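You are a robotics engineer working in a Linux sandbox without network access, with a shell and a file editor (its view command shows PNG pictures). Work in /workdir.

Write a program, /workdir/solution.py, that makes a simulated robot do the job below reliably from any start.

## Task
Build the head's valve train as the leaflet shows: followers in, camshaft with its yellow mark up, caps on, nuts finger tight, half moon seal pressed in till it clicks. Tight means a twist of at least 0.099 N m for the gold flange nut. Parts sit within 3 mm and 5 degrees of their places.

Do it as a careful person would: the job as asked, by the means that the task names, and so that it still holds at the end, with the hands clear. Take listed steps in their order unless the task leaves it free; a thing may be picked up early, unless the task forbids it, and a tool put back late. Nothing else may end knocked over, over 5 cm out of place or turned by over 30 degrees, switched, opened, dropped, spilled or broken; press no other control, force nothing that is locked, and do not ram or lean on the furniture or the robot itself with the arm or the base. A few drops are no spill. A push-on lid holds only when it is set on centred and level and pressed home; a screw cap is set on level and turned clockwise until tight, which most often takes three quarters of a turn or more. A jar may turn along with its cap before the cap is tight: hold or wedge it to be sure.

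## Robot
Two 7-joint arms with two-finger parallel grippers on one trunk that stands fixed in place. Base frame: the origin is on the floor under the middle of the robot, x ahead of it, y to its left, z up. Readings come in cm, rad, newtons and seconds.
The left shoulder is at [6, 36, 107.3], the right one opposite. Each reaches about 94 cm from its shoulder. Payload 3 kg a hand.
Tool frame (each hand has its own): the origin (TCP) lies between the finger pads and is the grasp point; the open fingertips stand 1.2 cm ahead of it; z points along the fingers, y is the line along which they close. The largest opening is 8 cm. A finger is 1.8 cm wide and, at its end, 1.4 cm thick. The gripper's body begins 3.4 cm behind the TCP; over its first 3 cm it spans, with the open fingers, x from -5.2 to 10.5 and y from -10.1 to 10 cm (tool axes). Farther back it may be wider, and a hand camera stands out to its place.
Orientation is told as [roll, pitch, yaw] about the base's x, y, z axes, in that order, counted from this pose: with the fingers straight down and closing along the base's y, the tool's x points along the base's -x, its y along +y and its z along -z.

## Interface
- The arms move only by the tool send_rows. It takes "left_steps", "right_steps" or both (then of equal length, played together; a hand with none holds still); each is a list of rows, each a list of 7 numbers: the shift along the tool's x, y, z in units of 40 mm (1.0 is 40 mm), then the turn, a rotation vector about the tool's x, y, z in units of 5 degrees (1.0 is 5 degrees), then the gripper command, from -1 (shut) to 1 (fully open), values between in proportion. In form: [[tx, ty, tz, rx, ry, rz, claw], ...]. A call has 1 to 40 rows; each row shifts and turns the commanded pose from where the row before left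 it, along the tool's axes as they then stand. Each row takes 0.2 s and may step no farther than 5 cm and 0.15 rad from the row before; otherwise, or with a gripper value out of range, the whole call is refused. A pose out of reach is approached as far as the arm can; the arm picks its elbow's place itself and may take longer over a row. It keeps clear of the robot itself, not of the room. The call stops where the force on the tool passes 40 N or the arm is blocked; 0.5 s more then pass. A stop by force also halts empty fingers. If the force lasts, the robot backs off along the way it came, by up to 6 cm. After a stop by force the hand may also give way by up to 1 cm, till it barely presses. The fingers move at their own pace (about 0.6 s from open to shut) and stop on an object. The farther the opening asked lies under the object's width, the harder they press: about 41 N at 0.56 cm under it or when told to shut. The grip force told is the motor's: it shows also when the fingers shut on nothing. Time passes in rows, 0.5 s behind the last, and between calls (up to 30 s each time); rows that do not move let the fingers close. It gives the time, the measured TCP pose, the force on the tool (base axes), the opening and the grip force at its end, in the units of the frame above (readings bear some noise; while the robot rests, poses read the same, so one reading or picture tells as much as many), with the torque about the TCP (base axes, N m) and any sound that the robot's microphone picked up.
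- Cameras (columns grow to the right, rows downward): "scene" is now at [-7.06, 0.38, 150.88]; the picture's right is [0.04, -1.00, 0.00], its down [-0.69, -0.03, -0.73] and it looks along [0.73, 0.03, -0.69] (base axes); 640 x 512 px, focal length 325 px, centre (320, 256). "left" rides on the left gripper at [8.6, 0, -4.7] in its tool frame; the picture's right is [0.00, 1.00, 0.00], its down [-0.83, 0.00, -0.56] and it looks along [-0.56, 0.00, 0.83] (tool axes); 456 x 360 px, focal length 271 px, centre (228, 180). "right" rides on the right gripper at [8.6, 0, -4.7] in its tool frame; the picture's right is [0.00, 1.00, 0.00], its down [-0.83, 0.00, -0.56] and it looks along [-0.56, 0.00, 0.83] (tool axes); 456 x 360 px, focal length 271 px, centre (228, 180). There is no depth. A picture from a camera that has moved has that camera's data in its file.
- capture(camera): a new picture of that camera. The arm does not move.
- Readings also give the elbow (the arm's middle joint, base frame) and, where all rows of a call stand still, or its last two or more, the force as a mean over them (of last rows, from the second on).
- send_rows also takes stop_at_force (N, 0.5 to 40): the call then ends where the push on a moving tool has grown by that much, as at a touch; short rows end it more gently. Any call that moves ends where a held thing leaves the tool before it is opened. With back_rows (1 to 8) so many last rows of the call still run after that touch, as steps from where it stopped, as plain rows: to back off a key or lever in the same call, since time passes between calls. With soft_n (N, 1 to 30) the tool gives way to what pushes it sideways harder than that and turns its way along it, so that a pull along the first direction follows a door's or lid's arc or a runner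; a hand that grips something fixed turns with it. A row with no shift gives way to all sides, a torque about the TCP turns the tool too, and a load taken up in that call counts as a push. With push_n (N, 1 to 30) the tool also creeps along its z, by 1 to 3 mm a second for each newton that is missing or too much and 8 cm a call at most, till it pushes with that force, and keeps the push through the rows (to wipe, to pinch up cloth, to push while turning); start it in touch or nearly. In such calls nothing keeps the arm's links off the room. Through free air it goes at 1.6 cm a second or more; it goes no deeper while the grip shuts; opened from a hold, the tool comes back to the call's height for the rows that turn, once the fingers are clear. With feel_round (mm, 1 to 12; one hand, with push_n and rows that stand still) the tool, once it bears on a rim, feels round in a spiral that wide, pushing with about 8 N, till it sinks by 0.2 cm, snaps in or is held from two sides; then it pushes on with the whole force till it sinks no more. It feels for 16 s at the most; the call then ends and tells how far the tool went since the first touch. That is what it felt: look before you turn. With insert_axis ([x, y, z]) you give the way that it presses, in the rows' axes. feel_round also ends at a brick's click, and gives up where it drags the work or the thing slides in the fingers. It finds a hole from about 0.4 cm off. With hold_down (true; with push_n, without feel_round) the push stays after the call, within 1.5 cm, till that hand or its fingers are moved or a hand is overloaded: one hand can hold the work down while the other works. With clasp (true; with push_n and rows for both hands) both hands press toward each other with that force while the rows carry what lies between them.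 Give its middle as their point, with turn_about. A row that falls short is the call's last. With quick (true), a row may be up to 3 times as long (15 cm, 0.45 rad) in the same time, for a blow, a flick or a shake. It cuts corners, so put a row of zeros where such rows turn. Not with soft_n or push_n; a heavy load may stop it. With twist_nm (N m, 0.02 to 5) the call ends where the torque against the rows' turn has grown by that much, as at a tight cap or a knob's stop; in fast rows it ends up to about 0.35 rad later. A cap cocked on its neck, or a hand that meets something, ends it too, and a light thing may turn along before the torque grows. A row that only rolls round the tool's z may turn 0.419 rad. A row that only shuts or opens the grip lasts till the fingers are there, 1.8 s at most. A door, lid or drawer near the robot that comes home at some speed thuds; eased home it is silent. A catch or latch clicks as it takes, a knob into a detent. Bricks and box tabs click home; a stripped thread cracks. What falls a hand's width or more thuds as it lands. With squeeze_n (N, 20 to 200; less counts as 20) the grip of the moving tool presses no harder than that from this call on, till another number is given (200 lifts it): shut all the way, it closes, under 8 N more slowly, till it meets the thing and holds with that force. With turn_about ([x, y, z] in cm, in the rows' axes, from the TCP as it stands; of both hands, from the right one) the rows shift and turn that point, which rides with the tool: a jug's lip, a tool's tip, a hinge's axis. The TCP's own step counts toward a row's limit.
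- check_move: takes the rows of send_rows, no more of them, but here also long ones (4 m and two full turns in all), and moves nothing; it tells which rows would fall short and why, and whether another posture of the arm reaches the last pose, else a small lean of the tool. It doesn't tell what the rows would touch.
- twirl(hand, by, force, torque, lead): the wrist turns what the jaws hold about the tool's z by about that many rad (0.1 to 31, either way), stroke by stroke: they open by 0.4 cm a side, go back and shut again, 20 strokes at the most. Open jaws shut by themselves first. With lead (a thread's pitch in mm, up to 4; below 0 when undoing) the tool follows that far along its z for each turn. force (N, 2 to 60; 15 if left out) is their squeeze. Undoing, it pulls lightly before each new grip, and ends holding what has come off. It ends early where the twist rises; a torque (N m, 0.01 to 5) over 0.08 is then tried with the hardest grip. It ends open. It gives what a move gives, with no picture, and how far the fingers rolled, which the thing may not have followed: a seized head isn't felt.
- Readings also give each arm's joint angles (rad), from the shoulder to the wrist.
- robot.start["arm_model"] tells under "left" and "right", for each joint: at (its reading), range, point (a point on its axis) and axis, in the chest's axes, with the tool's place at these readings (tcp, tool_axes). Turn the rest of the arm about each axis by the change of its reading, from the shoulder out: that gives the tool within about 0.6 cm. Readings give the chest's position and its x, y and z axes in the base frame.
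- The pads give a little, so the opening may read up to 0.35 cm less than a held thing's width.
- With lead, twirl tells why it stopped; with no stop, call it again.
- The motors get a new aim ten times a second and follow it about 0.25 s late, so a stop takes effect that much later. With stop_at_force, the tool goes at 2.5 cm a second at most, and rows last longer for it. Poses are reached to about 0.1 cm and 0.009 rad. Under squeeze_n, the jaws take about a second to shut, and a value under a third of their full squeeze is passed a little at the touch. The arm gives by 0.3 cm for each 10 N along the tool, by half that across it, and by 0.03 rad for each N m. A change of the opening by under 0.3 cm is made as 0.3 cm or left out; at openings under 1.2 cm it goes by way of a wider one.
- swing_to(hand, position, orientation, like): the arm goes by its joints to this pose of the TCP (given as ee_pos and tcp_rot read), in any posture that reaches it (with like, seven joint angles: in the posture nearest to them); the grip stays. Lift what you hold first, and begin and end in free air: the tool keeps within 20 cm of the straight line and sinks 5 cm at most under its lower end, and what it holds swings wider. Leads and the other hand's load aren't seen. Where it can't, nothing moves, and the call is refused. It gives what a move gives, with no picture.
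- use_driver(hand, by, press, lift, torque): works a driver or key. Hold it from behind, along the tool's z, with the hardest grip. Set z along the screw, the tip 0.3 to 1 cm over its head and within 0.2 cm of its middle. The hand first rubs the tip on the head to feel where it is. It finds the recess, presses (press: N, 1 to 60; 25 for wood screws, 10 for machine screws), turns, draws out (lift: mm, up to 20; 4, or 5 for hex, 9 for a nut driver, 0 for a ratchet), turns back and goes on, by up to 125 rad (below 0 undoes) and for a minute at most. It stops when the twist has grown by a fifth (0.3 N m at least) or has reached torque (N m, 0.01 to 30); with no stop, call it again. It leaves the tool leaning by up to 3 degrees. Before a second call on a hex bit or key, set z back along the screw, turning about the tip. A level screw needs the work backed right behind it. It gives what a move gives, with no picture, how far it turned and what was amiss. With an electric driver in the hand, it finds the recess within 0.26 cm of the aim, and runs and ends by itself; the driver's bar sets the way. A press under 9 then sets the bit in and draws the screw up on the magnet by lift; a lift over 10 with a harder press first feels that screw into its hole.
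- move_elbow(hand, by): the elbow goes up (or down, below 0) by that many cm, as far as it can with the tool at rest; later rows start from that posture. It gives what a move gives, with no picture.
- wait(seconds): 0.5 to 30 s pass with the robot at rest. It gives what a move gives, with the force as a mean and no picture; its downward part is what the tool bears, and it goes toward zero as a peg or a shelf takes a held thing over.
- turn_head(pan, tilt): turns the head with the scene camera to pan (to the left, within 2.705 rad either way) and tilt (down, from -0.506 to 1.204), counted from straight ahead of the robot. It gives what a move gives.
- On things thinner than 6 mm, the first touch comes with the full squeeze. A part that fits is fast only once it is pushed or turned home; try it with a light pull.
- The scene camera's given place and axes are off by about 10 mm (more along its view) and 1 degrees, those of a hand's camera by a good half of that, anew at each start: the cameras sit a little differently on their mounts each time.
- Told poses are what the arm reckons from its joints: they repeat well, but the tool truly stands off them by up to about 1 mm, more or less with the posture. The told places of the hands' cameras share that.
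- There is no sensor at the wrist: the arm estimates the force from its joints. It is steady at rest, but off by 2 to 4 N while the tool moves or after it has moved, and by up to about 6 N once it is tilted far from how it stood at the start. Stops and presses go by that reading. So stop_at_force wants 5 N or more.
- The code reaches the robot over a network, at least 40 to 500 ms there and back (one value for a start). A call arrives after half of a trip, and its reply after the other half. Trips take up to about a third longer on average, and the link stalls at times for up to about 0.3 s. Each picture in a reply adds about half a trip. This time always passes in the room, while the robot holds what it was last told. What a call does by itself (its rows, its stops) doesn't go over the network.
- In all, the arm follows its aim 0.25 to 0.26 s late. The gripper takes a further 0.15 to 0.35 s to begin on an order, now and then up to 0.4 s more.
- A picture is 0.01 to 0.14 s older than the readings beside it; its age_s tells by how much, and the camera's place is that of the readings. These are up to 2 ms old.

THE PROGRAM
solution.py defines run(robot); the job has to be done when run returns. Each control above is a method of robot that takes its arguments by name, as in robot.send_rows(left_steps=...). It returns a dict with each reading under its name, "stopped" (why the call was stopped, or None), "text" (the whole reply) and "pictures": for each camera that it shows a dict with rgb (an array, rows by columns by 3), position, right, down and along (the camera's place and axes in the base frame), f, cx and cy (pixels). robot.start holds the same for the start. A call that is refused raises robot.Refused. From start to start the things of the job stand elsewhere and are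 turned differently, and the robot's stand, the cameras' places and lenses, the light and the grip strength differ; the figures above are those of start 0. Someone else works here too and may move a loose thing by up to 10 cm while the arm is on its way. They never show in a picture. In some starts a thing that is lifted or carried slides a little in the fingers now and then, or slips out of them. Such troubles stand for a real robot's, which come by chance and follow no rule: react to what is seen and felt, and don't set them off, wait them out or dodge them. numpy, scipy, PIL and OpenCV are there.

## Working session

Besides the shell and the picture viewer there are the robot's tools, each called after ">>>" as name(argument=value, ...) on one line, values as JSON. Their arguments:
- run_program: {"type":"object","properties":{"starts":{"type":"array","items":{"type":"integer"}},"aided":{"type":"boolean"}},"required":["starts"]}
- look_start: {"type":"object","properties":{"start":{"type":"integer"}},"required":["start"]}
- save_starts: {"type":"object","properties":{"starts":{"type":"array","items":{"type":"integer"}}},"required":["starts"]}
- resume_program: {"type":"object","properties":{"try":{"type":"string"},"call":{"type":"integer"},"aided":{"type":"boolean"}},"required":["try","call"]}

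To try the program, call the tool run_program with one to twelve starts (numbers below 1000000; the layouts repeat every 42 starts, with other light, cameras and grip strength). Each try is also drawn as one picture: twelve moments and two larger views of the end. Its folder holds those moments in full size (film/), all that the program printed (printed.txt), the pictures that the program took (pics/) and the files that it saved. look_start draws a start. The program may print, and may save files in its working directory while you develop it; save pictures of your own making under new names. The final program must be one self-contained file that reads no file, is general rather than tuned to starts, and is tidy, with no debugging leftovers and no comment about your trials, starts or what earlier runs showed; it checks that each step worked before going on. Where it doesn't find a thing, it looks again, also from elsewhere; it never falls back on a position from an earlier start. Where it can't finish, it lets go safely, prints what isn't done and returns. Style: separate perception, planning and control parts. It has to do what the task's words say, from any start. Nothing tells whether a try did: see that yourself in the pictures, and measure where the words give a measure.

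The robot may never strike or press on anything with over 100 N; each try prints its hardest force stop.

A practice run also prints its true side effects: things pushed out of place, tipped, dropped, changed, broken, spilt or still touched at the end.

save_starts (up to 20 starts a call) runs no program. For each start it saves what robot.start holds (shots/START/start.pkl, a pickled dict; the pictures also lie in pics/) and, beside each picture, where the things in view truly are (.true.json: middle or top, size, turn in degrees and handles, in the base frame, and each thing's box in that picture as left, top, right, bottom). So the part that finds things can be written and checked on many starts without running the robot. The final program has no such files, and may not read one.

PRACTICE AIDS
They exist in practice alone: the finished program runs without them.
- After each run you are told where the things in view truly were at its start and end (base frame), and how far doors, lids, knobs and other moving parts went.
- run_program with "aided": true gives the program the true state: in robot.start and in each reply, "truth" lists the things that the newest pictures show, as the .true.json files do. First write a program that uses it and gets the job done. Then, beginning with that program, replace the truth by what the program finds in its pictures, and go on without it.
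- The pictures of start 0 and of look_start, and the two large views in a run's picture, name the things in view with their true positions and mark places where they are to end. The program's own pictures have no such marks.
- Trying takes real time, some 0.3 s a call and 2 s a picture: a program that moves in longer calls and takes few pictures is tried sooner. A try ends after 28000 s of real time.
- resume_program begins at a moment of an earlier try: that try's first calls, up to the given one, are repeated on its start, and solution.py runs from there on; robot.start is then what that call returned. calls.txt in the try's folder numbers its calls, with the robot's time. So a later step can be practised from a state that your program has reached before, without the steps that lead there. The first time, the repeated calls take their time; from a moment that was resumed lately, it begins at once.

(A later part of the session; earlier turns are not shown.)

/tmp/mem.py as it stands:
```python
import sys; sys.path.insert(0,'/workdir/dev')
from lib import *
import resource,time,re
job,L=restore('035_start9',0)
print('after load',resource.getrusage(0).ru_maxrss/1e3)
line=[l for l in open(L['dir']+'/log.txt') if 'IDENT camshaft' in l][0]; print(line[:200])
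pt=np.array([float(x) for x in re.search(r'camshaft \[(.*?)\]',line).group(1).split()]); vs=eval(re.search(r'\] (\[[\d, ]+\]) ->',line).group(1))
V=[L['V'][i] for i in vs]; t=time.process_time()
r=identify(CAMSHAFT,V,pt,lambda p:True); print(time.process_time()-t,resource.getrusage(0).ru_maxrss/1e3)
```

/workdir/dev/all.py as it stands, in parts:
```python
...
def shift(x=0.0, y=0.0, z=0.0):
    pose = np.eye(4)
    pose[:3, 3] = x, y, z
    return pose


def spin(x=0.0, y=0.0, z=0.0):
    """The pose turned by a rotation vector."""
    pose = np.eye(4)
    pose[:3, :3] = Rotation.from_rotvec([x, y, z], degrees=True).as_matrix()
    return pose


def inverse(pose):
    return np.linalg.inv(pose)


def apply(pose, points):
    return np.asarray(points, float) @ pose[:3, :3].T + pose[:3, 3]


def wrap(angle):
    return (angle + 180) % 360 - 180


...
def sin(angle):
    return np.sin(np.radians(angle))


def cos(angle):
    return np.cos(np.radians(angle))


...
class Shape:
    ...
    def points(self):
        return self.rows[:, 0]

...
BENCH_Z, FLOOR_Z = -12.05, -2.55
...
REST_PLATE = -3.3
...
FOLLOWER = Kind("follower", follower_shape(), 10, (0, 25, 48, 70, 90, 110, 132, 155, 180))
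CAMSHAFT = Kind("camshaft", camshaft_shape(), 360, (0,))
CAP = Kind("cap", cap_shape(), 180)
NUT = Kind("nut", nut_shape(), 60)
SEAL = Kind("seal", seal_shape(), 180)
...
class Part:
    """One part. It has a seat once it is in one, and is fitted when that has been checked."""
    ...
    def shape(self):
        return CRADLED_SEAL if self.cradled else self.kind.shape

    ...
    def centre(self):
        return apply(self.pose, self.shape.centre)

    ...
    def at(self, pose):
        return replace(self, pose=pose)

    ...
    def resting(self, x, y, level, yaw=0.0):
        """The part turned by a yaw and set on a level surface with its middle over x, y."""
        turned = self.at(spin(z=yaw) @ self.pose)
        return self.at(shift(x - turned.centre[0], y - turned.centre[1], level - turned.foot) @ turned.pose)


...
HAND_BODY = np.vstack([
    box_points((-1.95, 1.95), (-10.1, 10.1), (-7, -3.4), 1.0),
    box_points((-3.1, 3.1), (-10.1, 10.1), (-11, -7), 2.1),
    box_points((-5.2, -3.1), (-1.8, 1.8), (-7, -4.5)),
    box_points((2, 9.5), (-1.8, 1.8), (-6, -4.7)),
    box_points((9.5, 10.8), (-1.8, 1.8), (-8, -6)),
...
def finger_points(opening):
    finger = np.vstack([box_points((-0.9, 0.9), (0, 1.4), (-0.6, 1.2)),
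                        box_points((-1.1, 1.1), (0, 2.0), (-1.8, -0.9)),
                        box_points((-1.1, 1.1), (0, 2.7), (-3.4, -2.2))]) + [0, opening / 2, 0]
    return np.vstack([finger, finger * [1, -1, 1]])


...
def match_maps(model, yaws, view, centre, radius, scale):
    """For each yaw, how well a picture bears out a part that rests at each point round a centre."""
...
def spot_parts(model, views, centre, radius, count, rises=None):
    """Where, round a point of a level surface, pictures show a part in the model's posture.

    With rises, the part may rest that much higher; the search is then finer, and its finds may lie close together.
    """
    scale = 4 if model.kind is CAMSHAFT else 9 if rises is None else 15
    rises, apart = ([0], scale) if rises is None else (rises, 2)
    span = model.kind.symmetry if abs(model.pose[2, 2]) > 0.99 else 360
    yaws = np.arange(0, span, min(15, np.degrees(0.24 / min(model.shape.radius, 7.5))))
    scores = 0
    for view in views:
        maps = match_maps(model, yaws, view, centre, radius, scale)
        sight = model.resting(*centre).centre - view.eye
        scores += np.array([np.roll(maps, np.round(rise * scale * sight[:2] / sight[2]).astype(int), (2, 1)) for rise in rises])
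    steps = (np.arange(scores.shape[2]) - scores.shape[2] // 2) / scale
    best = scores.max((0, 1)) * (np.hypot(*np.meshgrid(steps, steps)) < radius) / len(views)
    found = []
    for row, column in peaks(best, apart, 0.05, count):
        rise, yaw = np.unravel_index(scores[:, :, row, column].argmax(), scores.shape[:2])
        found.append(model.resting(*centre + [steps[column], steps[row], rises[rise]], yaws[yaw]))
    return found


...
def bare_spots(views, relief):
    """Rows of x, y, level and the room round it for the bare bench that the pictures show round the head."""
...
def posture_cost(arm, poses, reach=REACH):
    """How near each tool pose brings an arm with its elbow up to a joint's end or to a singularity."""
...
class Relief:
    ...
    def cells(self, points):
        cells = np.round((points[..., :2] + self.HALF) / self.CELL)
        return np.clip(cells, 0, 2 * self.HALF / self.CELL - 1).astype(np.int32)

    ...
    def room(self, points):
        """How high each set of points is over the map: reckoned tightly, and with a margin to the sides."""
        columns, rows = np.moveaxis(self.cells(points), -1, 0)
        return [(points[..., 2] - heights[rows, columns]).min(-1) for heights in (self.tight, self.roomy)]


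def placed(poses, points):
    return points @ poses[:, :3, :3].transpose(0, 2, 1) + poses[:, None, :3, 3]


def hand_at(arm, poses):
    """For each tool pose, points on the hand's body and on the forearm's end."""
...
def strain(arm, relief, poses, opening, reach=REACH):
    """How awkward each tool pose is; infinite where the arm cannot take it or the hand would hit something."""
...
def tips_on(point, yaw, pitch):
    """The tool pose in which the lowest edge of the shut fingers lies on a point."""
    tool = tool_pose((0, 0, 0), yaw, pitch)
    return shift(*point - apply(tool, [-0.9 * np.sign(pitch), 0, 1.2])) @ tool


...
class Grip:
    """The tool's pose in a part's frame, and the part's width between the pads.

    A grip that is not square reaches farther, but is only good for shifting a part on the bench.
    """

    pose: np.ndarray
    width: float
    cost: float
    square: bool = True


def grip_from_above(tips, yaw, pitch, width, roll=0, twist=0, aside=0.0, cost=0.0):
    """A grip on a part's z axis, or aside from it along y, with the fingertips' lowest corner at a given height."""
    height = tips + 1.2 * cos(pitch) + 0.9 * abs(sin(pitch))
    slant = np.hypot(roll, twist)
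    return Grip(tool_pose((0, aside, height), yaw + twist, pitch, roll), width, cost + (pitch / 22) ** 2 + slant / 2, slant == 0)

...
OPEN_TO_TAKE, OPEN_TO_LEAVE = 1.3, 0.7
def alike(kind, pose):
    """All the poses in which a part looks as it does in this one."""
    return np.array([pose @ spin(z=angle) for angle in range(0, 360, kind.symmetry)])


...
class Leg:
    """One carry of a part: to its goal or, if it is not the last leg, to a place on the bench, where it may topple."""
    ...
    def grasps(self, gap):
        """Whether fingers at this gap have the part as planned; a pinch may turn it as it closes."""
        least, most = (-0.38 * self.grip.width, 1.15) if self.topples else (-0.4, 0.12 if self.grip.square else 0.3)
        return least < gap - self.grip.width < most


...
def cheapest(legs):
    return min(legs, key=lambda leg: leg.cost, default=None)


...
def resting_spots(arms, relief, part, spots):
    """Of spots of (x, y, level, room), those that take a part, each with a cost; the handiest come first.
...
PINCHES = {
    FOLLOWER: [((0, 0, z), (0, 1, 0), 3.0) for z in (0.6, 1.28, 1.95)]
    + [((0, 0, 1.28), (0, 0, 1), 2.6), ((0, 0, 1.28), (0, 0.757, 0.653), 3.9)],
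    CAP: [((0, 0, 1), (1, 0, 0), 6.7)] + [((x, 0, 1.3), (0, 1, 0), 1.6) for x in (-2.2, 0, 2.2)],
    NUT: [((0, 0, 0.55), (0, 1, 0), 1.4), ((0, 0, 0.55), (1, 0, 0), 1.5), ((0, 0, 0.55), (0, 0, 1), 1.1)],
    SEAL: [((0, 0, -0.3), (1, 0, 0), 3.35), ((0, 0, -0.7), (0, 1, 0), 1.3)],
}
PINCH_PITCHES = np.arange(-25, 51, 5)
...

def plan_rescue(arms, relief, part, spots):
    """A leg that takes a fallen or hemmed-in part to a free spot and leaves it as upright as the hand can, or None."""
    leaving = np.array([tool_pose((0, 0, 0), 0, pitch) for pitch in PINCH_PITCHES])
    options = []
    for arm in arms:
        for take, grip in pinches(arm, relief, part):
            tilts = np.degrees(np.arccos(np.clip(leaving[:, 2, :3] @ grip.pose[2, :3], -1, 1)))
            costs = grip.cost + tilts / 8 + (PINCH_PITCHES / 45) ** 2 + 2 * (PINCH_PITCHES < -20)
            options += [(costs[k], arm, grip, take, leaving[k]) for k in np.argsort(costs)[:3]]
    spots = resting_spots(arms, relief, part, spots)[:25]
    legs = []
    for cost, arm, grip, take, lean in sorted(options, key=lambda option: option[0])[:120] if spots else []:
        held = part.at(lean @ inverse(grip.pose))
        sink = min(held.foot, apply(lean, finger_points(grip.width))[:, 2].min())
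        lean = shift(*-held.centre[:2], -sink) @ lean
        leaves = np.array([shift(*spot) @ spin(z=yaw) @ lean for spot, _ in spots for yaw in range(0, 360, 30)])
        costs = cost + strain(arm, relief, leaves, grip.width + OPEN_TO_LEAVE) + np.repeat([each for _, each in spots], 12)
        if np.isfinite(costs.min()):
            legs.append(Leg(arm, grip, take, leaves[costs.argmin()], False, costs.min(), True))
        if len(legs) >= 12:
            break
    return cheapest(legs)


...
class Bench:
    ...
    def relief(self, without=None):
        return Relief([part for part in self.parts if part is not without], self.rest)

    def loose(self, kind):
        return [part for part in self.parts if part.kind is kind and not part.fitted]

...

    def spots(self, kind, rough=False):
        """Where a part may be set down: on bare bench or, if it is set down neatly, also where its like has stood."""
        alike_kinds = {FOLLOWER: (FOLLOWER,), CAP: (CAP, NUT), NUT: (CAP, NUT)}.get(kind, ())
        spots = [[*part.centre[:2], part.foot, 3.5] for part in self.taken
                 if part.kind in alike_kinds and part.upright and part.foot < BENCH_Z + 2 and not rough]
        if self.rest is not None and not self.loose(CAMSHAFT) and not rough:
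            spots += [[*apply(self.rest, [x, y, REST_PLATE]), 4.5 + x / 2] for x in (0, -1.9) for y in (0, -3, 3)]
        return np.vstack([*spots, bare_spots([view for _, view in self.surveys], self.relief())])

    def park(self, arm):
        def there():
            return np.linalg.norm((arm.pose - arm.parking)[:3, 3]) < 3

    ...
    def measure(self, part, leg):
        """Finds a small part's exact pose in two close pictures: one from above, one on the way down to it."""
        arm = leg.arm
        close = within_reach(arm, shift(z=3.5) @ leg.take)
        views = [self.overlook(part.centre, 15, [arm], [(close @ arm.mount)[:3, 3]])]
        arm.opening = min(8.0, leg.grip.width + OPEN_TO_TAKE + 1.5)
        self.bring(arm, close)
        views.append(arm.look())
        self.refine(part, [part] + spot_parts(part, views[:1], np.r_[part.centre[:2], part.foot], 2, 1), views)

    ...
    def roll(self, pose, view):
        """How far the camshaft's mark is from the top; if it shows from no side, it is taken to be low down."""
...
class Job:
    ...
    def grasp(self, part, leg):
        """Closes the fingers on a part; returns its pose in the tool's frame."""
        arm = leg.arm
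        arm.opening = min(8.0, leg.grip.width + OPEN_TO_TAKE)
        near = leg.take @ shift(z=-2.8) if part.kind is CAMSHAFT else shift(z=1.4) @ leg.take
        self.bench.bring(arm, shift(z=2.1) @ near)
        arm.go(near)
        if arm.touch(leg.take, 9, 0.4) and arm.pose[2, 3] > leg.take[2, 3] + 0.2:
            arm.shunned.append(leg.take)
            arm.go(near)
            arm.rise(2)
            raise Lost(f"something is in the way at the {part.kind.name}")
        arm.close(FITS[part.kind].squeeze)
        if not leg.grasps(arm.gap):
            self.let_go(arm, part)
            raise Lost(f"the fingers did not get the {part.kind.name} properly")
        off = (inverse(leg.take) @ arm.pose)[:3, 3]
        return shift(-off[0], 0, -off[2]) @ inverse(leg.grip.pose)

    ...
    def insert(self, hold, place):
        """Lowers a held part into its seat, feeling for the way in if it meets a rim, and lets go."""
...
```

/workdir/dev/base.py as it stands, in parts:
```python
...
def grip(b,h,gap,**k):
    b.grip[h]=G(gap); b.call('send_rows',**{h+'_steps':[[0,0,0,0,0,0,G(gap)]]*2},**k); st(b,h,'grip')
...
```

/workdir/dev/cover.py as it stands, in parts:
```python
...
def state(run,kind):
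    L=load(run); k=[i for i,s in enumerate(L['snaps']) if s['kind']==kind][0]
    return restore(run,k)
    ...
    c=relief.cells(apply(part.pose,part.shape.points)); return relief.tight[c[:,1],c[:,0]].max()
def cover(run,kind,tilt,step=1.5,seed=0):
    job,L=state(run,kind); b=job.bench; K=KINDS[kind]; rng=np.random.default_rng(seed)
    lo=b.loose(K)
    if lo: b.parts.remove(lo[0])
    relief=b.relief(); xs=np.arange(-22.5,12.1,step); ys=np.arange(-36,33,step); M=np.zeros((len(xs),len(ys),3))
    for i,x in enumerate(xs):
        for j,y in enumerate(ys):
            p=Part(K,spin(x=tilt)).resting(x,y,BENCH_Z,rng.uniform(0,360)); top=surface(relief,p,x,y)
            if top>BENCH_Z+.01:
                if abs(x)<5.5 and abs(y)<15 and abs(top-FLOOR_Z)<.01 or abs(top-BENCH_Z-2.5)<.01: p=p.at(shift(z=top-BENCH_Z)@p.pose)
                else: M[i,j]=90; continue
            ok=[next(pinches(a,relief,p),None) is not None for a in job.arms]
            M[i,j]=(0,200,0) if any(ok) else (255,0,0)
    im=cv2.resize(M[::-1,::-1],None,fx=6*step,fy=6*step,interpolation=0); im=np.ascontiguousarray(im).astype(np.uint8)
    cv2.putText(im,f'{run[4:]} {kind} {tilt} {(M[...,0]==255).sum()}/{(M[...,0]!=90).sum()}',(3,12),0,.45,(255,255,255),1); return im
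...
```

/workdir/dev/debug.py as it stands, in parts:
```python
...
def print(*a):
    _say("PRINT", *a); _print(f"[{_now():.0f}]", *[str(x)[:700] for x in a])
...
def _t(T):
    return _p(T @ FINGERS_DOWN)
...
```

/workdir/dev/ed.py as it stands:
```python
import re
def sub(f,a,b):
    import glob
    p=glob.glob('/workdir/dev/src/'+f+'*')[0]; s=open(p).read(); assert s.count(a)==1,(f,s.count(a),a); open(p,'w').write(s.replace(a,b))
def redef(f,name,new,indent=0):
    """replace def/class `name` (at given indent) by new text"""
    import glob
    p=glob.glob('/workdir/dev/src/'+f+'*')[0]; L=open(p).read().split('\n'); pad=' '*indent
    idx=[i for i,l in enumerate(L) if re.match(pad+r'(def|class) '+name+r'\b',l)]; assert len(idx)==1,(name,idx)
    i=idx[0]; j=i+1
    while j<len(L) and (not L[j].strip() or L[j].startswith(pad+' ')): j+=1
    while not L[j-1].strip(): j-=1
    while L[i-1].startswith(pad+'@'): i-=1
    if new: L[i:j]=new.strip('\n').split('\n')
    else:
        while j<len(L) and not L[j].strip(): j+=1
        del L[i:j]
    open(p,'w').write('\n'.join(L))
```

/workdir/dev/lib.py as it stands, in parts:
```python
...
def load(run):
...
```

View /workdir/view/a.png

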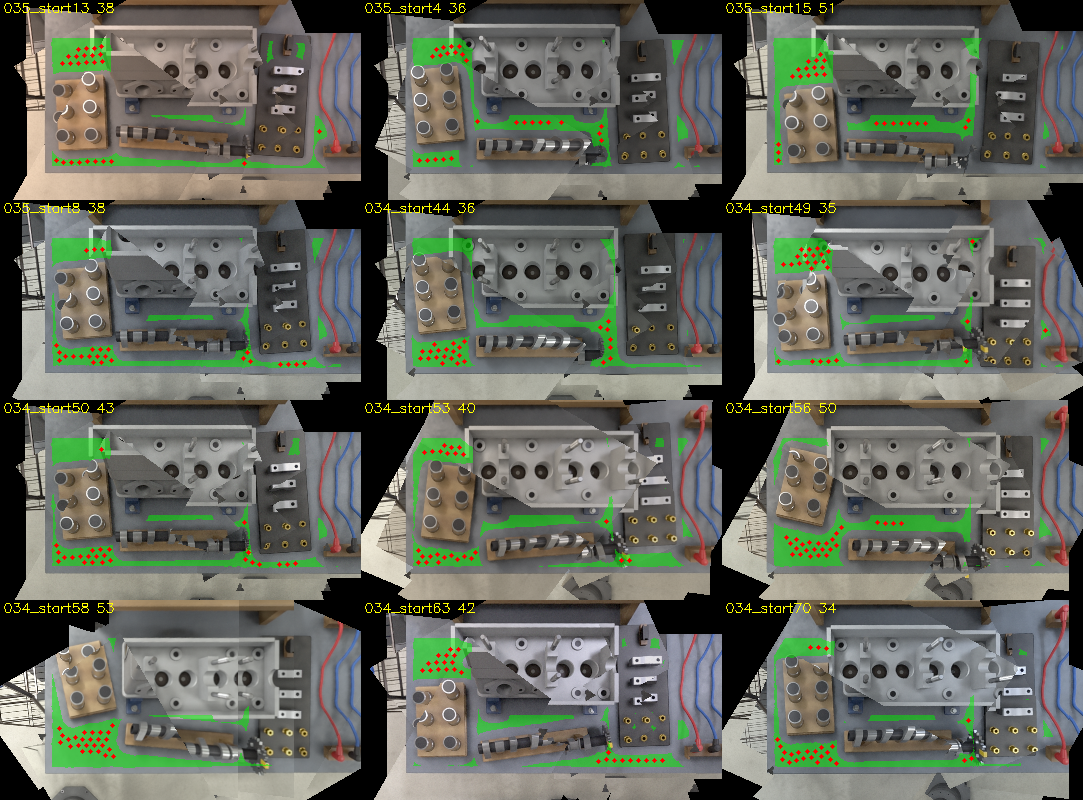

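```bash
cd /workdir/dev; cp -r src src_035; cat > /tmp/e.py <<'E'
exec(open('/workdir/dev/ed.py').read())
sub('e_','''    CAP: [((0, 0, 1), (1, 0, 0), 6.7)] + [((x, 0, 1.3), (0, 1, 0), 1.6) for x in (-2.2, 0, 2.2)],''',
'''    CAP: [((0, 0, 1), (1, 0, 0), 6.7)] + [((x, 0, 1.2), (0, 1, 0), 1.6) for x in (-2.4, 0, 2.4)]
    + [((x, 0, 1), (0, 0, 1), 2.0) for x in (-2.4, 0, 2.4)],''')
sub('e_','''    SEAL: [((0, 0, -0.3), (1, 0, 0), 3.35), ((0, 0, -0.7), (0, 1, 0), 1.3)],''',
'''    SEAL: [((0, 0, -0.35), (1, 0, 0), 3.35), ((0, 0, -0.7), (0, 1, 0), 1.3), ((0, 0, -0.83), (0, 0, 1), 1.67)],''')
redef('e_','pinches','''
def pinch_frames(part):
    """Level frames whose y is a line along which pads can close on a part, with its width and how it lies to them.

    It lies askew by a turn about the frame's x, and twisted by a turn about its z.
    """
    poses = alike(part.kind, part.pose)
    for point, line, width in PINCHES[part.kind]:
        x, y, z = np.vstack([poses[:, :3, :3] @ line, -poses[:, :3, :3] @ line]).T
        yaws, slopes = np.degrees(np.arctan2(-x, y)), np.degrees(np.arctan2(z, np.hypot(x, y)))
        for yaw in yaws[np.abs(slopes).argmin()] + np.arange(0, 360, 10):
            k = np.argmax(y * cos(yaw) - x * sin(yaw))
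            if abs(slopes[k]) < 24 and abs(wrap(yaws[k] - yaw)) < 46:
                yield shift(*apply(poses[k % len(poses)], point)) @ spin(z=yaw), width, slopes[k], wrap(yaws[k] - yaw)


def pinches(arm, relief, part):
    """The tool's pose and the grip for each way in which an arm can pinch a part as it lies.

    The pads close level, and turn a part that lies askew square to them.
    """
    leans = np.array(list(itertools.product(PINCH_PITCHES, (1, 0.6, 0.3), (0, 0.5))))
    corners = np.array([tips_on(np.array([np.sign(pitch) * (abs(pitch) / 50 - 0.9 - aside), 0, 0]), 0, pitch)
                        for pitch, _, aside in leans])
    flaws = (leans[:, 0] / 45) ** 2 + 3 * (1 - leans[:, 1]) ** 2 + 5 * leans[:, 2]
    for middle, width, askew, twist in pinch_frames(part):
        span = 2 * np.abs(apply(inverse(middle) @ part.pose, part.shape.points)[:, 1]).max() if abs(twist) > 6 else width
        tools = corners.copy()
        tools[:, 2, 3] -= leans[:, 1] * min(1.3, middle[2, 3] - part.foot - 0.15)
        costs = strain(arm, relief, middle @ tools, min(8, span + OPEN_TO_TAKE))
        costs += flaws + abs(askew) / 6 + abs(twist) / 8 + (width > 3.5)
        able = np.isfinite(costs) & (placed(middle @ tools, HAND_BODY)[..., 2].min(1) > part.foot + 0.5) & (span < 7.5)
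        for tool, cost in zip(tools[able], costs[able]):
            yield middle @ tool, Grip(inverse(part.pose) @ middle @ spin(x=askew) @ tool, width, cost, False, span - width)
''')
sub('e_','''    square: bool = True

''','''    square: bool = True
    overhang: float = 0.0

    @property
    def opening(self):
        return min(8.0, self.width + self.overhang + OPEN_TO_TAKE)

''')
sub('e_','''    A grip that is not square reaches farther, but is only good for shifting a part on the bench.
''','''    A grip that is not square reaches farther, but is only good for shifting a part on the bench.
    A part that lies twisted to the pads takes up more than its width, by the overhang.
''')
sub('e_','''(-0.38 * self.grip.width, 1.15) if self.topples''','''(-0.38 * self.grip.width, self.grip.overhang + 1.15) if self.topples''')
sub('e_','''strain(arm, relief, leaves, grip.width + OPEN_TO_LEAVE)''','''strain(arm, relief, leaves, grip.opening)''')
sub('g_','''        arm.opening = min(8.0, leg.grip.width + OPEN_TO_TAKE)
        near''','''        arm.opening = leg.grip.opening
        near''')
sub('g_','''min(8.0, leg.grip.width + OPEN_TO_TAKE + 1.5)''','''min(8.0, leg.grip.opening + 1.5)''')
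redef('g_','spots','''
    def spots(self, kind, rough=False):
        """Where a part may be set down: on bare bench, on the empty rest, and where other parts have stood.

        A follower's pocket only takes a follower, and only if it is set down neatly.
        """
        spots = [[*part.centre[:2], part.foot, 3.5] for part in self.taken if part.upright and part.foot < BENCH_Z + 2
                 and (part.kind in (CAP, NUT) or part.kind is kind is FOLLOWER and not rough)]
        if self.rest is not None and not self.loose(CAMSHAFT):
            spots += [[*apply(self.rest, [x, y, REST_PLATE]), 4.5 + x / 2] for x in (0, -1.9) for y in (0, -3, 3)]
        return np.vstack([*spots, bare_spots([view for _, view in self.surveys], self.relief())])
''',4)
# memory
sub('d_','''    scores = 0
    for view in views:
        maps = match_maps(model, yaws, view, centre, radius, scale)
        sight = model.resting(*centre).centre - view.eye
        scores += np.array([np.roll(maps, np.round(rise * scale * sight[:2] / sight[2]).astype(int), (2, 1)) for rise in rises])
    steps = (np.arange(scores.shape[2]) - scores.shape[2] // 2) / scale
''','''    half = round(radius * scale)
    scores = np.zeros((len(rises), len(yaws), 2 * half + 1, 2 * half + 1), np.float32)
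    for view in views:
        maps = match_maps(model, yaws, view, centre, radius, scale)
        sight = model.resting(*centre).centre - view.eye
        inner = slice(maps.shape[1] // 2 - half, maps.shape[1] // 2 + half + 1)
        for score, rise in zip(scores, rises):
            score += np.roll(maps, np.round(rise * scale * sight[:2] / sight[2]).astype(int), (2, 1))[:, inner, inner]
    steps = np.arange(-half, half + 1) / scale
''')
E
python /tmp/e.py; sed -i 's/step=1.5,seed=0/step=2.0,seed=0/' cover.py; python /tmp/mem.py | tail -1; (timeout 3000 python cover.py 034_start44 > /tmp/cover.txt 2>&1 &) 
```

```text
82.276980146 209.352
```

```bash
cd /workdir/dev; pkill -f cover.py; cat > /tmp/e.py <<'E'
exec(open('/workdir/dev/ed.py').read())
sub('e_','''(abs(pitch) / 50 - 0.9 - aside)''','''(0.9 - abs(pitch) / 50 + aside)''')
E
python /tmp/e.py; cat > /tmp/t.py <<'E'
import sys; sys.path.insert(0,'/workdir/dev')
from cover import *
job,L=state('034_start44','seal'); b=job.bench; rel=b.relief()
for K,t in [(SEAL,90),(NUT,0),(FOLLOWER,90),(CAP,90)]:
    p=Part(K,spin(x=t)).resting(-18.6,20,BENCH_Z,33); t0=time.time()
    P=list(pinches(job.arms[0],rel,p)); print(K.name,len(P),time.time()-t0); t0=time.time()
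    g=plan_rescue(job.arms,rel,p,b.spots(K,True)); print(g.arm.side,_t(g.take),_t(g.leave),g.grip.width,g.grip.overhang,g.cost,np.degrees(np.arccos((g.leave@inverse(g.grip.pose))[2,2])),time.time()-t0, 'pinch in tool', apply(inverse(g.take),p.centre))
E
python /tmp/t.py
```

```text
seal 1557 0.23756170272827148Traceback (most recent call last):
  File "/tmp/t.py", line 7, in <module>
    g=plan_rescue(job.arms,rel,p,b.spots(K,True)); print(g.arm.side,_t(g.take),_t(g.leave),g.grip.width,g.grip.overhang,g.cost,np.degrees(np.arccos((g.leave@inverse(g.grip.pose))[2,2])),time.time()-t0, 'pinch in tool', apply(inverse(g.take),p.centre))
                                                                    ^^
NameError: name '_t' is not defined. Did you mean: 't'?
```

```bash
cd /workdir/dev; sed -i 's/^from cover import \*/from cover import *; from lib import _t/' /tmp/t.py; python /tmp/t.py; time python cover.py 034_start44
```

```text
seal 1557 0.24314332008361816
right (-18.3 19.6 -10.6|123 -10 0) (-17.1 -0.3 -9.1|120 50 0) 3.35 0.0 7.905615857868815 30.00000000000003 1.4134180545806885 pinch in tool [-0.356  0.     0.904]
nut 3560 0.4738142490386963
left (-18.6 20.0 -10.6|-27 5 -0) (-16.2 21.2 -10.6|0 5 0) 1.4 0.0 0.7308763461887489 8.537736462515939e-07 1.9778196811676025 pinch in tool [-0.068 -0.     0.871]
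follower 4479 0.73732590675354
right (-18.2 19.4 -10.5|123 -10 0) (-16.4 20.1 -9.6|150 45 0) 3.0 0.0 7.7393717383667076 35.000000000000014 2.3542940616607666 pinch in tool [-0.655 -0.     0.154]
cap 1975 0.4968428611755371
right (-18.6 20.0 -10.6|123 -10 0) (-17.2 -0.2 -9.3|120 45 -0) 6.7 0.0 10.128957629984669 35.000000000000014 1.6332807540893555 pinch in tool [0.157 0.    0.671]
387.5281608104706
real	6m28.246s
user	6m27.008s
sys	0m0.134s
```

View /workdir/view/a.png

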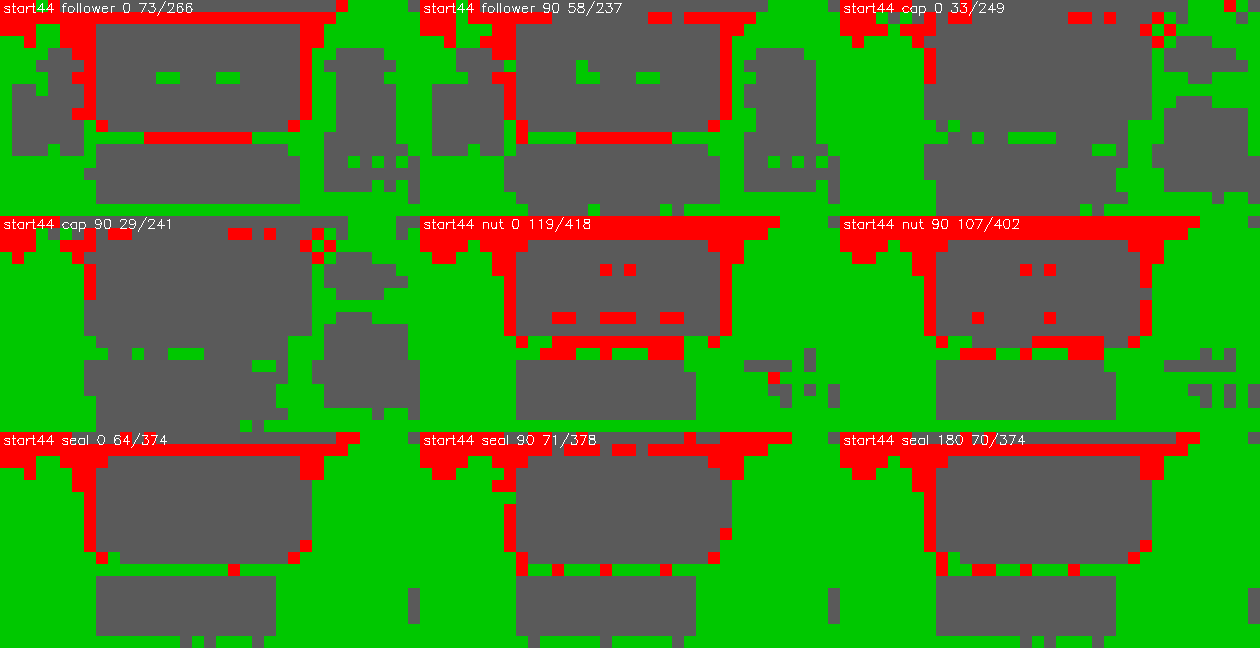

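```bash
cd /workdir/dev; cat > /tmp/e.py <<'E'
exec(open('/workdir/dev/ed.py').read())
redef('e_','plan_rescue','''
def plan_rescue(arms, relief, part, spots):
    """A leg that takes a fallen or hemmed-in part to a free spot and leaves it as upright as the hand can, or None."""
    spots = resting_spots(arms, relief, part, spots)[:25]
    places = np.array([shift(*spot) @ spin(z=yaw) for spot, _ in spots for yaw in range(0, 360, 30)])
    legs = []
    for arm in arms if spots else []:
        options = list(pinches(arm, relief, part))
        for pitch in PINCH_PITCHES if options else []:
            lean = tips_on(np.zeros(3), 0, pitch)
            held = lean @ inverse(np.array([grip.pose for _, grip in options]))
            tilts = np.degrees(np.arccos(np.clip(held[:, 2, 2], -1, 1)))
            falls = placed(held, part.shape.points[::3])[..., 2].min(1)
            flaws = [grip.cost for _, grip in options] + np.interp(tilts, (0, 15, 50, 180), (0, 1, 9, 24)) + 2 * np.maximum(falls, 0)
            k = flaws.argmin()
            take, grip = options[k]
            leaves = places @ shift(*-part.at(held[k]).centre[:2], -min(falls[k], -0.05)) @ lean
            costs = strain(arm, relief, leaves, grip.opening) + np.repeat([each for _, each in spots], 12)
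            if np.isfinite(costs.min()):
                legs.append(Leg(arm, grip, take, leaves[costs.argmin()], False, flaws[k] + costs.min() + (pitch / 45) ** 2, True))
    return cheapest(legs)
''')
E
python /tmp/e.py; python /tmp/t.py; cat > /tmp/t2.py <<'E'
import sys; sys.path.insert(0,'/workdir/dev')
from cover import *; from lib import _t
job,L=state('034_start44','nut'); b=job.bench; rel=b.relief()
for y in (-12.3,-11,-8,-6.9,-4.8,-2.7,2.7,4.8,6.9,8,11,12.3):
    s=''
    for x in np.arange(-4.6,4.7,.4):
        p=Part(NUT,spin(x=0)).resting(x,y,FLOOR_Z,10); c=rel.cells(apply(p.pose,p.shape.points))
        if rel.lean[c[:,1],c[:,0]].max()>-2.2: s+=' '; continue
        p=p.resting(x,y,rel.lean[c[:,1],c[:,0]].max())
        s+='#' if any(next(pinches(a,rel,p),None) for a in job.arms) else '.'
    print(f'{y:6}',s)
E
python /tmp/t2.py
```

```text
seal 1557 0.24262332916259766
right (-18.3 19.6 -10.6|123 -10 0) (-17.1 -0.3 -9.1|120 50 0) 3.35 0.0 8.584187286440255 30.00000000000003 1.573868989944458 pinch in tool [-0.356  0.     0.904]
nut 3560 0.46335315704345703
left (-18.6 20.0 -10.6|3 5 0) (-16.2 21.2 -10.6|0 5 0) 1.5 0.0 0.7308763461887493 nan 1.993417739868164 pinch in tool [-0.068  0.     0.871]
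follower 4479 0.5659735202789307
right (-18.6 20.0 -10.0|123 -15 0) (-17.1 -0.2 -9.0|120 50 0) 3.0 0.0 8.160544727437227 25.000000000000004 2.245694875717163 pinch in tool [ 0.138 -0.     0.597]
cap 1975 0.4429934024810791
right (-18.6 20.0 -10.6|123 -10 0) (-17.2 -0.2 -9.3|120 45 -0) 6.7 0.0 11.325386201413249 35.000000000000014 1.5499169826507568 pinch in tool [0.157 0.    0.671]
 -12.3 ......            ......
   -11 ...                  ...
    -8 .......          .......
  -6.9 ......            ......
  -4.8 .####..          .......
  -2.7 ......            ......
   2.7 ......            ......
   4.8 .####..          .......
   6.9 ......            ......
     8 .......          .......
    11 ...                  ...
  12.3 ......            ....../tmp/t.py:7: RuntimeWarning: invalid value encountered in arccos
  g=plan_rescue(job.arms,rel,p,b.spots(K,True)); print(g.arm.side,_t(g.take),_t(g.leave),g.grip.width,g.grip.overhang,g.cost,np.degrees(np.arccos((g.leave@inverse(g.grip.pose))[2,2])),time.time()-t0, 'pinch in tool', apply(inverse(g.take),p.centre))
```

```bash
cd /workdir/runs; grep -h "DROP nut from" 030*/log.txt | cut -c1-170 | sed 's/  */ /g' | head -50; grep -H "IDENT nut" 03[1-5]*/log.txt | cut -c1-220 | sed 's/  */ /g; s/log.txt//' | head -40
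```

```text
[ 323.9] DROP nut from [-13.47 -22.04 -10.66] at [-13.42 -21.92 6.45] -> [-13.53 -21.72 -10.8 ] yaw -91.0 tilt 0 views 36
[ 347.9] DROP nut from [-13.59 -26.46 -10.71] at [ -6.4 -17.87 6.42] -> [ -9.32 -16.53 -11.6 ] yaw 96.0 tilt 180 views 39
[ 386.4] DROP nut from [-13.73 -30.92 -10.69] at [-13.78 -30.93 4.34] -> [-13.85 -30.92 -10.8 ] yaw -91.0 tilt 0 views 44
[ 411.2] DROP nut from [-18.33 -30.81 -10.7 ] at [ -9.01 -21.33 6.37] -> [ -9.83 -21.93 -10.7 ] yaw -60.0 tilt 90 views 47
[ 410.9] DROP nut from [-19.26 -22.83 -10.78] at [-4.4 -4.56 6.29] -> unseen
[ 464.6] DROP nut from [-18.65 -31.75 -10.66] at [-14.02 -27.56 6.37] -> unseen
[ 516.3] DROP nut from [-14.59 -22.51 -10.56] at [2.5 9.63 6.35] -> unseen
[ 453.9] DROP nut from [-12.62 -30.21 -10.69] at [-12.65 -30.28 -0.98] -> [-12.66 -30.19 -10.76] yaw -91.0 tilt 0 views 41
[ 485.2] DROP nut from [-12.59 -25.8 -10.6 ] at [ -8.42 -21.04 6.26] -> [-10.56 -23.39 -10.76] yaw -99.0 tilt 0 views 44
[ 520.0] DROP nut from [-17.18 -25.75 -10.64] at [ 2.33 -0.05 6.35] -> [-0.17 -1.98 -3.86] yaw 60.0 tilt 0 views 47
[ 569.5] DROP nut from [-17.24 -30.25 -10.62] at [-2.43 9.72 5.84] -> [-0.17 12.52 -3.86] yaw 8.0 tilt 0 views 52
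[ 391.0] DROP nut from [-12.6 -30.19 -10.67] at [2.4 9.6 5.96] -> [2.33 9.71 3.18] yaw -32.0 tilt 0 views 39
[ 423.4] DROP nut from [-17.21 -30.17 -10.68] at [ -5.18 -11.4 6.29] -> [-20.92 -9.85 -11.62] yaw 20.0 tilt 180 views 44
[ 460.3] DROP nut from [-12.57 -25.78 -10.66] at [2.39 9.55 7.02] -> [ 0.43 6.6 -3.72] yaw -87.0 tilt 90 views 49
[ 497.8] DROP nut from [-17.19 -25.71 -10.67] at [ 2.38 -9.49 6.07] -> [ 2.38 -9.49 3.18] yaw 31.0 tilt 0 views 54
[ 411.4] DROP nut from [-14.54 -25.65 -10.65] at [ -6.57 -19.33 6.09] -> [ -8.48 -21.2 -10.77] yaw -108.0 tilt 0 views 46
[ 437.2] DROP nut from [ -9.78 -29.97 -10.71] at [ -9.79 -29.96 6.12] -> [ -9.77 -30. -10.77] yaw -86.0 tilt 0 views 49
[ 461.9] DROP nut from [-14.36 -30.11 -10.66] at [-1.26 -7.55 6.5 ] -> [ -3.58 -11. -2.07] yaw 60.0 tilt 180 views 52
[ 499.3] DROP nut from [ -9.95 -25.47 -10.61] at [ -7.98 -21.45 6.41] -> [ -8.98 -23.5 -10.77] yaw -80.0 tilt 0 views 57
[ 382.4] DROP nut from [-19.86 -25.99 -10.66] at [-19.88 -26.02 0.77] -> [-19.87 -25.91 -10.78] yaw -87.0 tilt 0 views 42
[ 439.2] DROP nut from [-19.81 -21.47 -10.66] at [-10.99 -10.08 6.12] -> [-15.27 -26.02 -10.78] yaw -91.0 tilt 0 views 47
[ 466.3] DROP nut from [-19.93 -30.44 -10.62] at [ -6.69 -10.87 6.23] -> unseen
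034_start65/:[ 1059.2] IDENT nut [ -7.59 -23.6 -10.21] [81, 82, 83, 84, 85] -> [ -7.31 -23.55 -10.76] tilt 0 TRUE ['[ -7.26 -23.51 -10.77] tilt 0', '[ -7.31 -23.49 -10.79] tilt 0']
034_start70/:[ 1850.2] IDENT nut [ -7.82 -30.33 -10.55] [108, 109, 110, 111, 112] -> [ -7.8 -30.46 -10.7 ] tilt 0 TRUE ['[ -7.79 -30.43 -10.8 ] tilt 0']
035_start17/:[ 672.5] IDENT nut [-14.9 -17.45 -11.25] [57, 58, 59, 60, 61] -> [-14.91 -17.36 -11.59] tilt 0 TRUE ['[-14.87 -17.3 -11.62] tilt 0']
```

```bash
cd /workdir/dev; cat > /tmp/e.py <<'E'
exec(open('/workdir/dev/ed.py').read())
sub('e_','''    NUT: [((0, 0, 0.55), (0, 1, 0), 1.4), ((0, 0, 0.55), (1, 0, 0), 1.5), ((0, 0, 0.55), (0, 0, 1), 1.1)],''',
'''    NUT: [((0, 0, z), (0, 1, 0), 1.4) for z in (0.2, 0.55, 0.85)] + [((0, 0, 0.55), (0, 0, 1), 1.1)],''')
E
python /tmp/e.py; python /tmp/t2.py; cat > /tmp/t3.py <<'E'
import sys; sys.path.insert(0,'/workdir/dev')
from cover import *; from lib import _t
job,L=state('034_start44','nut'); b=job.bench; rel=b.relief()
for x,y in [(-3.5,2.7),(-3,2.7),(3.5,2.7),(3,-6.9),(-4.6,2.7),(-2.2,4.8)]:
  print(x,y)
  for arm in job.arms:
   best=[]
   for yaw in range(0,360,10):
    for pitch in range(-30,41,5):
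      for tz in (.15,.4,.65):
       for aside in (-.3,0,.5):
        T=shift(x,y,FLOOR_Z+tz)@spin(z=yaw)@tips_on(np.array([np.sign(pitch)*(.9-abs(pitch)/50+aside),0,0]),0,pitch); P=T[None]
        c=posture_cost(arm,P)[0]
        if np.isfinite(c):
            br=rel.room(hand_at(arm,P))[0][0]; fr=rel.room(placed(P,finger_points(2.7)))[0][0]
            best.append((round(float(min(br,fr)),2),yaw,pitch,tz,aside,round(float(br),2),round(float(fr),2)))
   print('  ',arm.side,sorted(best)[-3:])
job,L=state('034_start44','seal'); b=job.bench; rel=b.relief()
p=Part(SEAL,spin(x=90)).resting(-18.6,20,BENCH_Z,33)
for a in job.arms:
  print(sorted({(_t(t).split('|')[1],g.width) for t,g in pinches(a,rel,p) if g.overhang==0 and g.width>3}))
E
python /tmp/t3.py
```

```text
 -12.3 ......            ......
   -11 ...                  ...
    -8 .......          .......
  -6.9 ......            ......
  -4.8 .####..          .......
  -2.7 ......            ......
   2.7 ......            ......
   4.8 .####..          .......
   6.9 ......            ......
     8 .......          .......
    11 ...                  ...
  12.3 ......            ......
-3.5 2.7
   left [(-1.9, 330, -10, 0.65, 0.5, -0.65, -1.9), (-1.9, 330, -5, 0.65, 0.5, -0.51, -1.9), (-1.9, 340, -5, 0.65, 0.5, -0.42, -1.9)]
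   right [(-1.9, 330, -10, 0.65, 0.5, -0.65, -1.9), (-1.9, 330, -5, 0.65, 0.5, -0.51, -1.9), (-1.9, 340, -5, 0.65, 0.5, -0.42, -1.9)]
-3 2.7
   left [(-2.6, 320, -30, 0.65, 0.5, -1.54, -2.6), (-2.48, 140, 35, 0.65, 0.5, -1.83, -2.48), (-2.42, 140, 40, 0.65, 0.5, -2.15, -2.42)]
   right [(-2.6, 320, -30, 0.65, 0.5, -1.54, -2.6), (-2.48, 140, 35, 0.65, 0.5, -1.83, -2.48), (-2.42, 140, 40, 0.65, 0.5, -2.15, -2.42)]
3.5 2.7
   left [(-2.5, 210, 30, 0.65, 0, -2.21, -2.5), (-2.39, 30, -25, 0.65, 0, -1.53, -2.39), (-2.39, 210, 25, 0.65, 0, -1.65, -2.39)]
   right [(-2.15, 220, 20, 0.65, -0.3, -1.11, -2.15), (-2.12, 30, -20, 0.65, -0.3, -1.04, -2.12), (-2.12, 210, 20, 0.65, -0.3, -1.11, -2.12)]
3 -6.9
   left [(-4.02, 150, 35, 0.65, 0.5, -1.83, -4.02), (-3.82, 310, -30, 0.4, 0.5, -3.19, -3.82), (-3.57, 310, -30, 0.65, 0.5, -2.94, -3.57)]
   right [(-3.0, 40, -25, 0.65, -0.3, -1.17, -3.0), (-3.0, 40, -20, 0.65, -0.3, -1.04, -3.0), (-3.0, 40, -15, 0.65, -0.3, -0.83, -3.0)]
-4.6 2.7
   left [(-1.21, 180, 40, 0.65, 0.5, 3.46, -1.21), (-1.16, 170, 35, 0.65, 0, 1.27, -1.16), (-1.16, 180, 35, 0.65, 0.5, 2.94, -1.16)]
   right [(-1.21, 180, 40, 0.65, 0.5, 3.46, -1.21), (-1.16, 170, 35, 0.65, 0, 1.27, -1.16), (-1.16, 180, 35, 0.65, 0.5, 2.94, -1.16)]
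-2.2 4.8
   left [(-2.59, 180, 40, 0.4, 0.5, 1.09, -2.59), (-2.47, 180, 35, 0.65, 0.5, 1.27, -2.47), (-2.34, 180, 40, 0.65, 0.5, 1.34, -2.34)]
   right [(-2.59, 180, 40, 0.4, 0.5, 1.09, -2.59), (-2.47, 180, 35, 0.65, 0.5, 1.27, -2.47), (-2.34, 180, 40, 0.65, 0.5, 1.34, -2.34)]
[('-57 -0 0)', 3.35), ('-57 -10 0)', 3.35), ('-57 -15 0)', 3.35), ('-57 -20 0)', 3.35), ('-57 -25 -0)', 3.35), ('-57 -5 0)', 3.35), ('-57 10 -0)', 3.35), ('-57 15 0)', 3.35), ('-57 20 0)', 3.35), ('-57 5 -0)', 3.35)]
[('-57 -0 0)', 3.35), ('-57 -10 0)', 3.35), ('-57 -5 0)', 3.35), ('-57 10 -0)', 3.35), ('-57 15 0)', 3.35), ('-57 20 0)', 3.35), ('-57 5 -0)', 3.35), ('123 -0 0)', 3.35), ('123 -10 0)', 3.35), ('123 -15 0)', 3.35), ('123 -5 0)', 3.35), ('123 10 0)', 3.35), ('123 5 0)', 3.35)]
```

```bash
cd /workdir/dev; grep -n "mistaken" src/*.py; grep -E "true_up|mark |roll_back|PRINT" ../runs/035_start{8,10,17,26}/log.txt | grep -v "forced" | cut -c1-170 | sed 's/  */ /g; s/..\/runs\/035_//; s/log.txt//' | awk -F'[][]' '$2<700' | head -70
```

```text
src/g_job.py:65:        self.mistaken = []
src/g_job.py:204:        return sum(other.kind is part.kind and np.linalg.norm(part.centre - other.centre) < 1 for other in self.mistaken) > 1
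src/g_job.py:598:                bench.mistaken.clear()
src/g_job.py:654:                    bench.mistaken.append(self.part)
start8/:[ 266.3] > true_up camshaft(0.00 0.00 0.00 | -0.0 0.0 -0.0)
start8/:[ 454.1] > true_up camshaft(0.00 0.00 0.00 | 0.0 0.0 0.0)
start8/:[ 458.6] > roll_back camshaft(0.00 0.00 0.00 | 0.0 0.0 0.0) 8.250
start8/:[ 619.2] PRINT no way to bring the seal to its place
start8/:[ 669.0] PRINT no way to bring the seal to its place
start10/:[ 323.7] > true_up camshaft(0.00 0.00 0.00 | -0.0 0.0 0.0)
start17/:[ 330.1] > true_up camshaft(0.00 0.00 0.00 | -0.0 0.0 0.0)
start17/:[ 522.8] > true_up camshaft(0.00 0.00 0.00 | 0.0 0.0 0.0)
start17/:[ 527.4] > roll_back camshaft(0.00 0.00 0.00 | 0.0 0.0 0.0) 7.750
start26/:[ 545.1] > true_up camshaft(0.00 0.00 0.00 | -0.0 0.0 -0.0)
start26/:[ 558.9] > roll_back camshaft(0.00 0.00 0.00 | 0.0 0.0 0.0) -6.250
start26/:[ 651.4] PRINT the cap is not where it was
```

```bash
cd /workdir/runs; for s in 8 17 26; do echo == $s; awk '/> true_up/{p=1} /SNAP/{p=0} p' 035_start$s/log.txt | cut -c1-190 | sed 's/  */ /g'; done
```

```text
== 8
[ 266.3] > true_up camshaft(0.00 0.00 0.00 | -0.0 0.0 -0.0)
[ 279.8] look 34 right (-4.08 -6.65 7.02 | 120.2 42.0 0.2) true camshaft head [-0.01 -1.46 -0.19] tool [-6.64 -6.14 3.71] yaw -90.0 tilt 0 q 
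[ 279.8] > roll (-0.05 -0.03 0.04 | 0.0 0.0 0.0) view34
[ 279.8] < roll 0.000 cpu 0.0
[ 454.1] > true_up camshaft(0.00 0.00 0.00 | 0.0 0.0 0.0)
[ 458.6] look 47 right (-3.93 -6.58 7.11 | 119.5 42.2 -0.5) true cap head [-0.01 -9.56 0.91] tool [-0.81 -1.87 7.65] yaw -90.0 tilt 0 q 
[ 458.6] > roll (-0.01 -0.04 -0.00 | -0.1 0.0 0.0) view47
[ 458.6] < roll 8.250 cpu 0.0
[ 458.6] > roll_back camshaft(0.00 0.00 0.00 | 0.0 0.0 0.0) 8.250
[ 458.6] > grasp 
[ 466.8] #173 right 8 {'stop_at_force': 9} (0.11 -16.38 3.21 | 0.1 3.3 0.1) gap 1.96 F [-0.4, 0.3, -0.7] | 
[ 468.6] #174 right 3 {'squeeze_n': 60} (0.14 -16.45 3.19 | -0.0 3.3 -0.0) gap 0.49 F [0.0, -2.0, -0.2] | 
[ 468.6] < grasp (-0.04 16.45 3.20 | 180.0 -5.0 180.0) cpu 0.0
[ 480.0] look 48 right (-3.93 -6.60 7.06 | 119.9 42.0 -0.2) true cap head [-0.01 -9.56 0.91] tool [-0.76 -1.89 7.6 ] yaw -90.0 tilt 0 q 
[ 480.0] > roll (-0.04 0.09 0.16 | -0.1 0.0 0.0) view48
[ 480.0] < roll -0.250 cpu 0.0
== 17
[ 330.1] > true_up camshaft(0.00 0.00 0.00 | -0.0 0.0 0.0)
[ 333.0] look 34 right (-3.94 -6.63 7.16 | 120.0 42.3 -0.3) true camshaft head [ 0.04 -1.32 -0.01] tool [-6.76 -6.08 3.58] yaw -90.0 tilt 0 q 
[ 333.0] > roll (-0.02 0.04 0.06 | 0.0 0.0 0.0) view34
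[ 333.0] < roll 0.000 cpu 0.0
[ 522.8] > true_up camshaft(0.00 0.00 0.00 | 0.0 0.0 0.0)
[ 527.4] look 47 right (-3.97 -6.58 7.12 | 120.4 42.0 0.3) true cap head [ 0.04 -9.52 1.09] tool [-0.64 -2.01 7.53] yaw -90.0 tilt 0 q 
[ 527.4] > roll (0.01 0.09 -0.06 | -0.0 0.0 0.0) view47
[ 527.4] < roll 7.750 cpu 0.0
[ 527.4] > roll_back camshaft(0.00 0.00 0.00 | 0.0 0.0 0.0) 7.750
[ 527.4] > grasp 
[ 536.7] #175 right 8 {'stop_at_force': 9} (0.14 -16.48 3.20 | -0.3 2.8 -0.1) gap 1.96 F [0.8, 0.4, 0.7] | 
[ 538.3] #176 right 3 {'squeeze_n': 60} (0.16 -16.49 3.21 | -0.0 2.9 -0.0) gap 0.49 F [0.2, -1.7, 0.6] | 
[ 538.3] < grasp (0.00 16.45 3.22 | 180.0 -5.0 180.0) cpu 0.0
[ 550.7] look 48 right (-3.99 -6.66 7.08 | 120.1 42.2 0.0) true cap head [ 0.04 -9.52 1.09] tool [-0.7 -2.05 7.46] yaw -89.0 tilt 0 q 
[ 550.7] > roll (-0.06 0.07 0.07 | 0.2 0.0 0.0) view48
[ 550.7] < roll 0.000 cpu 0.0
== 26
[ 545.1] > true_up camshaft(0.00 0.00 0.00 | -0.0 0.0 -0.0)
[ 558.9] look 55 right (-3.90 -6.63 7.16 | 120.1 41.8 0.3) true camshaft head [ 0.06 -1.42 -0.07] tool [-6.7 -6.05 3.68] yaw -90.0 tilt 7 q 
[ 558.9] > roll (-0.04 0.00 0.02 | 0.0 0.0 0.0) view55
[ 558.9] < roll -6.250 cpu 0.0
[ 558.9] > roll_back camshaft(0.00 0.00 0.00 | 0.0 0.0 0.0) -6.250
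[ 558.9] > grasp 
[ 568.1] #162 right 9 {'stop_at_force': 9} (-0.35 -16.44 3.22 | -0.1 -6.1 0.0) gap 2.08 F [-1.0, 0.4, 1.6] | 
[ 569.8] #163 right 3 {'squeeze_n': 60} (-0.35 -16.49 3.21 | -0.2 -6.1 -0.1) gap 0.5 F [-0.9, -0.9, 1.8] | 
[ 569.8] < grasp (-0.00 16.45 3.23 | 180.0 0.0 180.0) cpu 0.0
[ 580.9] look 56 right (-3.92 -6.60 7.12 | 119.6 41.9 -0.1) true camshaft head [ 0.06 -1.32 -0.07] tool [-6.75 -6.06 3.61] yaw -90.0 tilt 1 q 
[ 580.9] > roll (-0.03 0.10 0.04 | -0.2 0.0 0.0) view56
[ 580.9] < roll 0.000 cpu 0.0
```

```bash
cd /workdir/dev; cat > /tmp/t4.py <<'E'
import pickle,glob,itertools
for d in sorted(glob.glob('/workdir/runs/03[34]*'))+['/workdir/runs/035_start8','/workdir/runs/035_start17']:
    L=pickle.load(open(d+'/log.pkl','rb'))
    s=[(round(v['time']),t.get('tilt')) for v in L['views'] for t in v['truth'] or [] if t['name']=='new camshaft' and t['centre'][2]>82]
    print(d[-11:],[(next(g)[0],k) for k,g in itertools.groupby(s,lambda x:x[1])],[round(L['views'][-1]['time'])])
E
python /tmp/t4.py
```

```text
033_start45 [(911, 3), (927, 4), (943, 1), (1165, 0), (1228, 2)] [2505]
033_start47 [(668, 2), (673, 1), (754, 3), (841, 9), (887, 7), (903, 2)] [2706]
033_start48 [(2035, 3), (2054, 4), (2072, 0), (2193, 3), (2246, 7), (2268, 3)] [3439]
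033_start62 [(846, 1), (851, 0), (1030, 4), (1050, 0)] [2110]
034_start44 [(606, 2), (622, 4), (639, 1)] [2173]
034_start49 [(644, 2), (650, 0), (745, 1), (806, 5), (939, 6), (967, 3)] [2203]
034_start50 [(651, 16), (657, 7), (683, 8), (702, 2), (847, 4), (904, 7), (923, 4), (941, 2)] [2325]
034_start53 [(636, 1), (717, 2), (776, 5), (829, 6), (851, 1), (869, 2)] [2025]
034_start54 [(775, 120), (792, 119)] [2072]
034_start56 [(1124, 1), (1131, 2), (1145, 0), (1213, 1), (1374, 3), (1430, 7), (1453, 3)] [2686]
034_start58 [(1231, 2), (1314, 4), (1370, 7), (1446, 0)] [2405]
034_start63 [(592, 3), (635, 1), (768, 5), (819, 7), (836, 2)] [2148]
034_start65 [(583, 3), (611, 11), (627, 1), (786, 6), (838, 7), (854, 2)] [2229]
034_start68 [(586, 5), (590, 4), (613, 12), (629, 0), (691, 2), (762, 3)] [3331]
034_start70 [(769, 1), (786, 0), (842, 1), (895, 4), (943, 7), (963, 3)] [2077]
034_start82 [(578, 6), (582, 2), (594, 1), (651, 0), (793, 1), (841, 0)] [1931]
/035_start8 [(252, 1), (280, 0), (338, 2), (408, 5), (459, 8), (480, 1)] [3760]
035_start17 [(314, 0), (475, 2), (527, 7), (551, 0)] [847]
```

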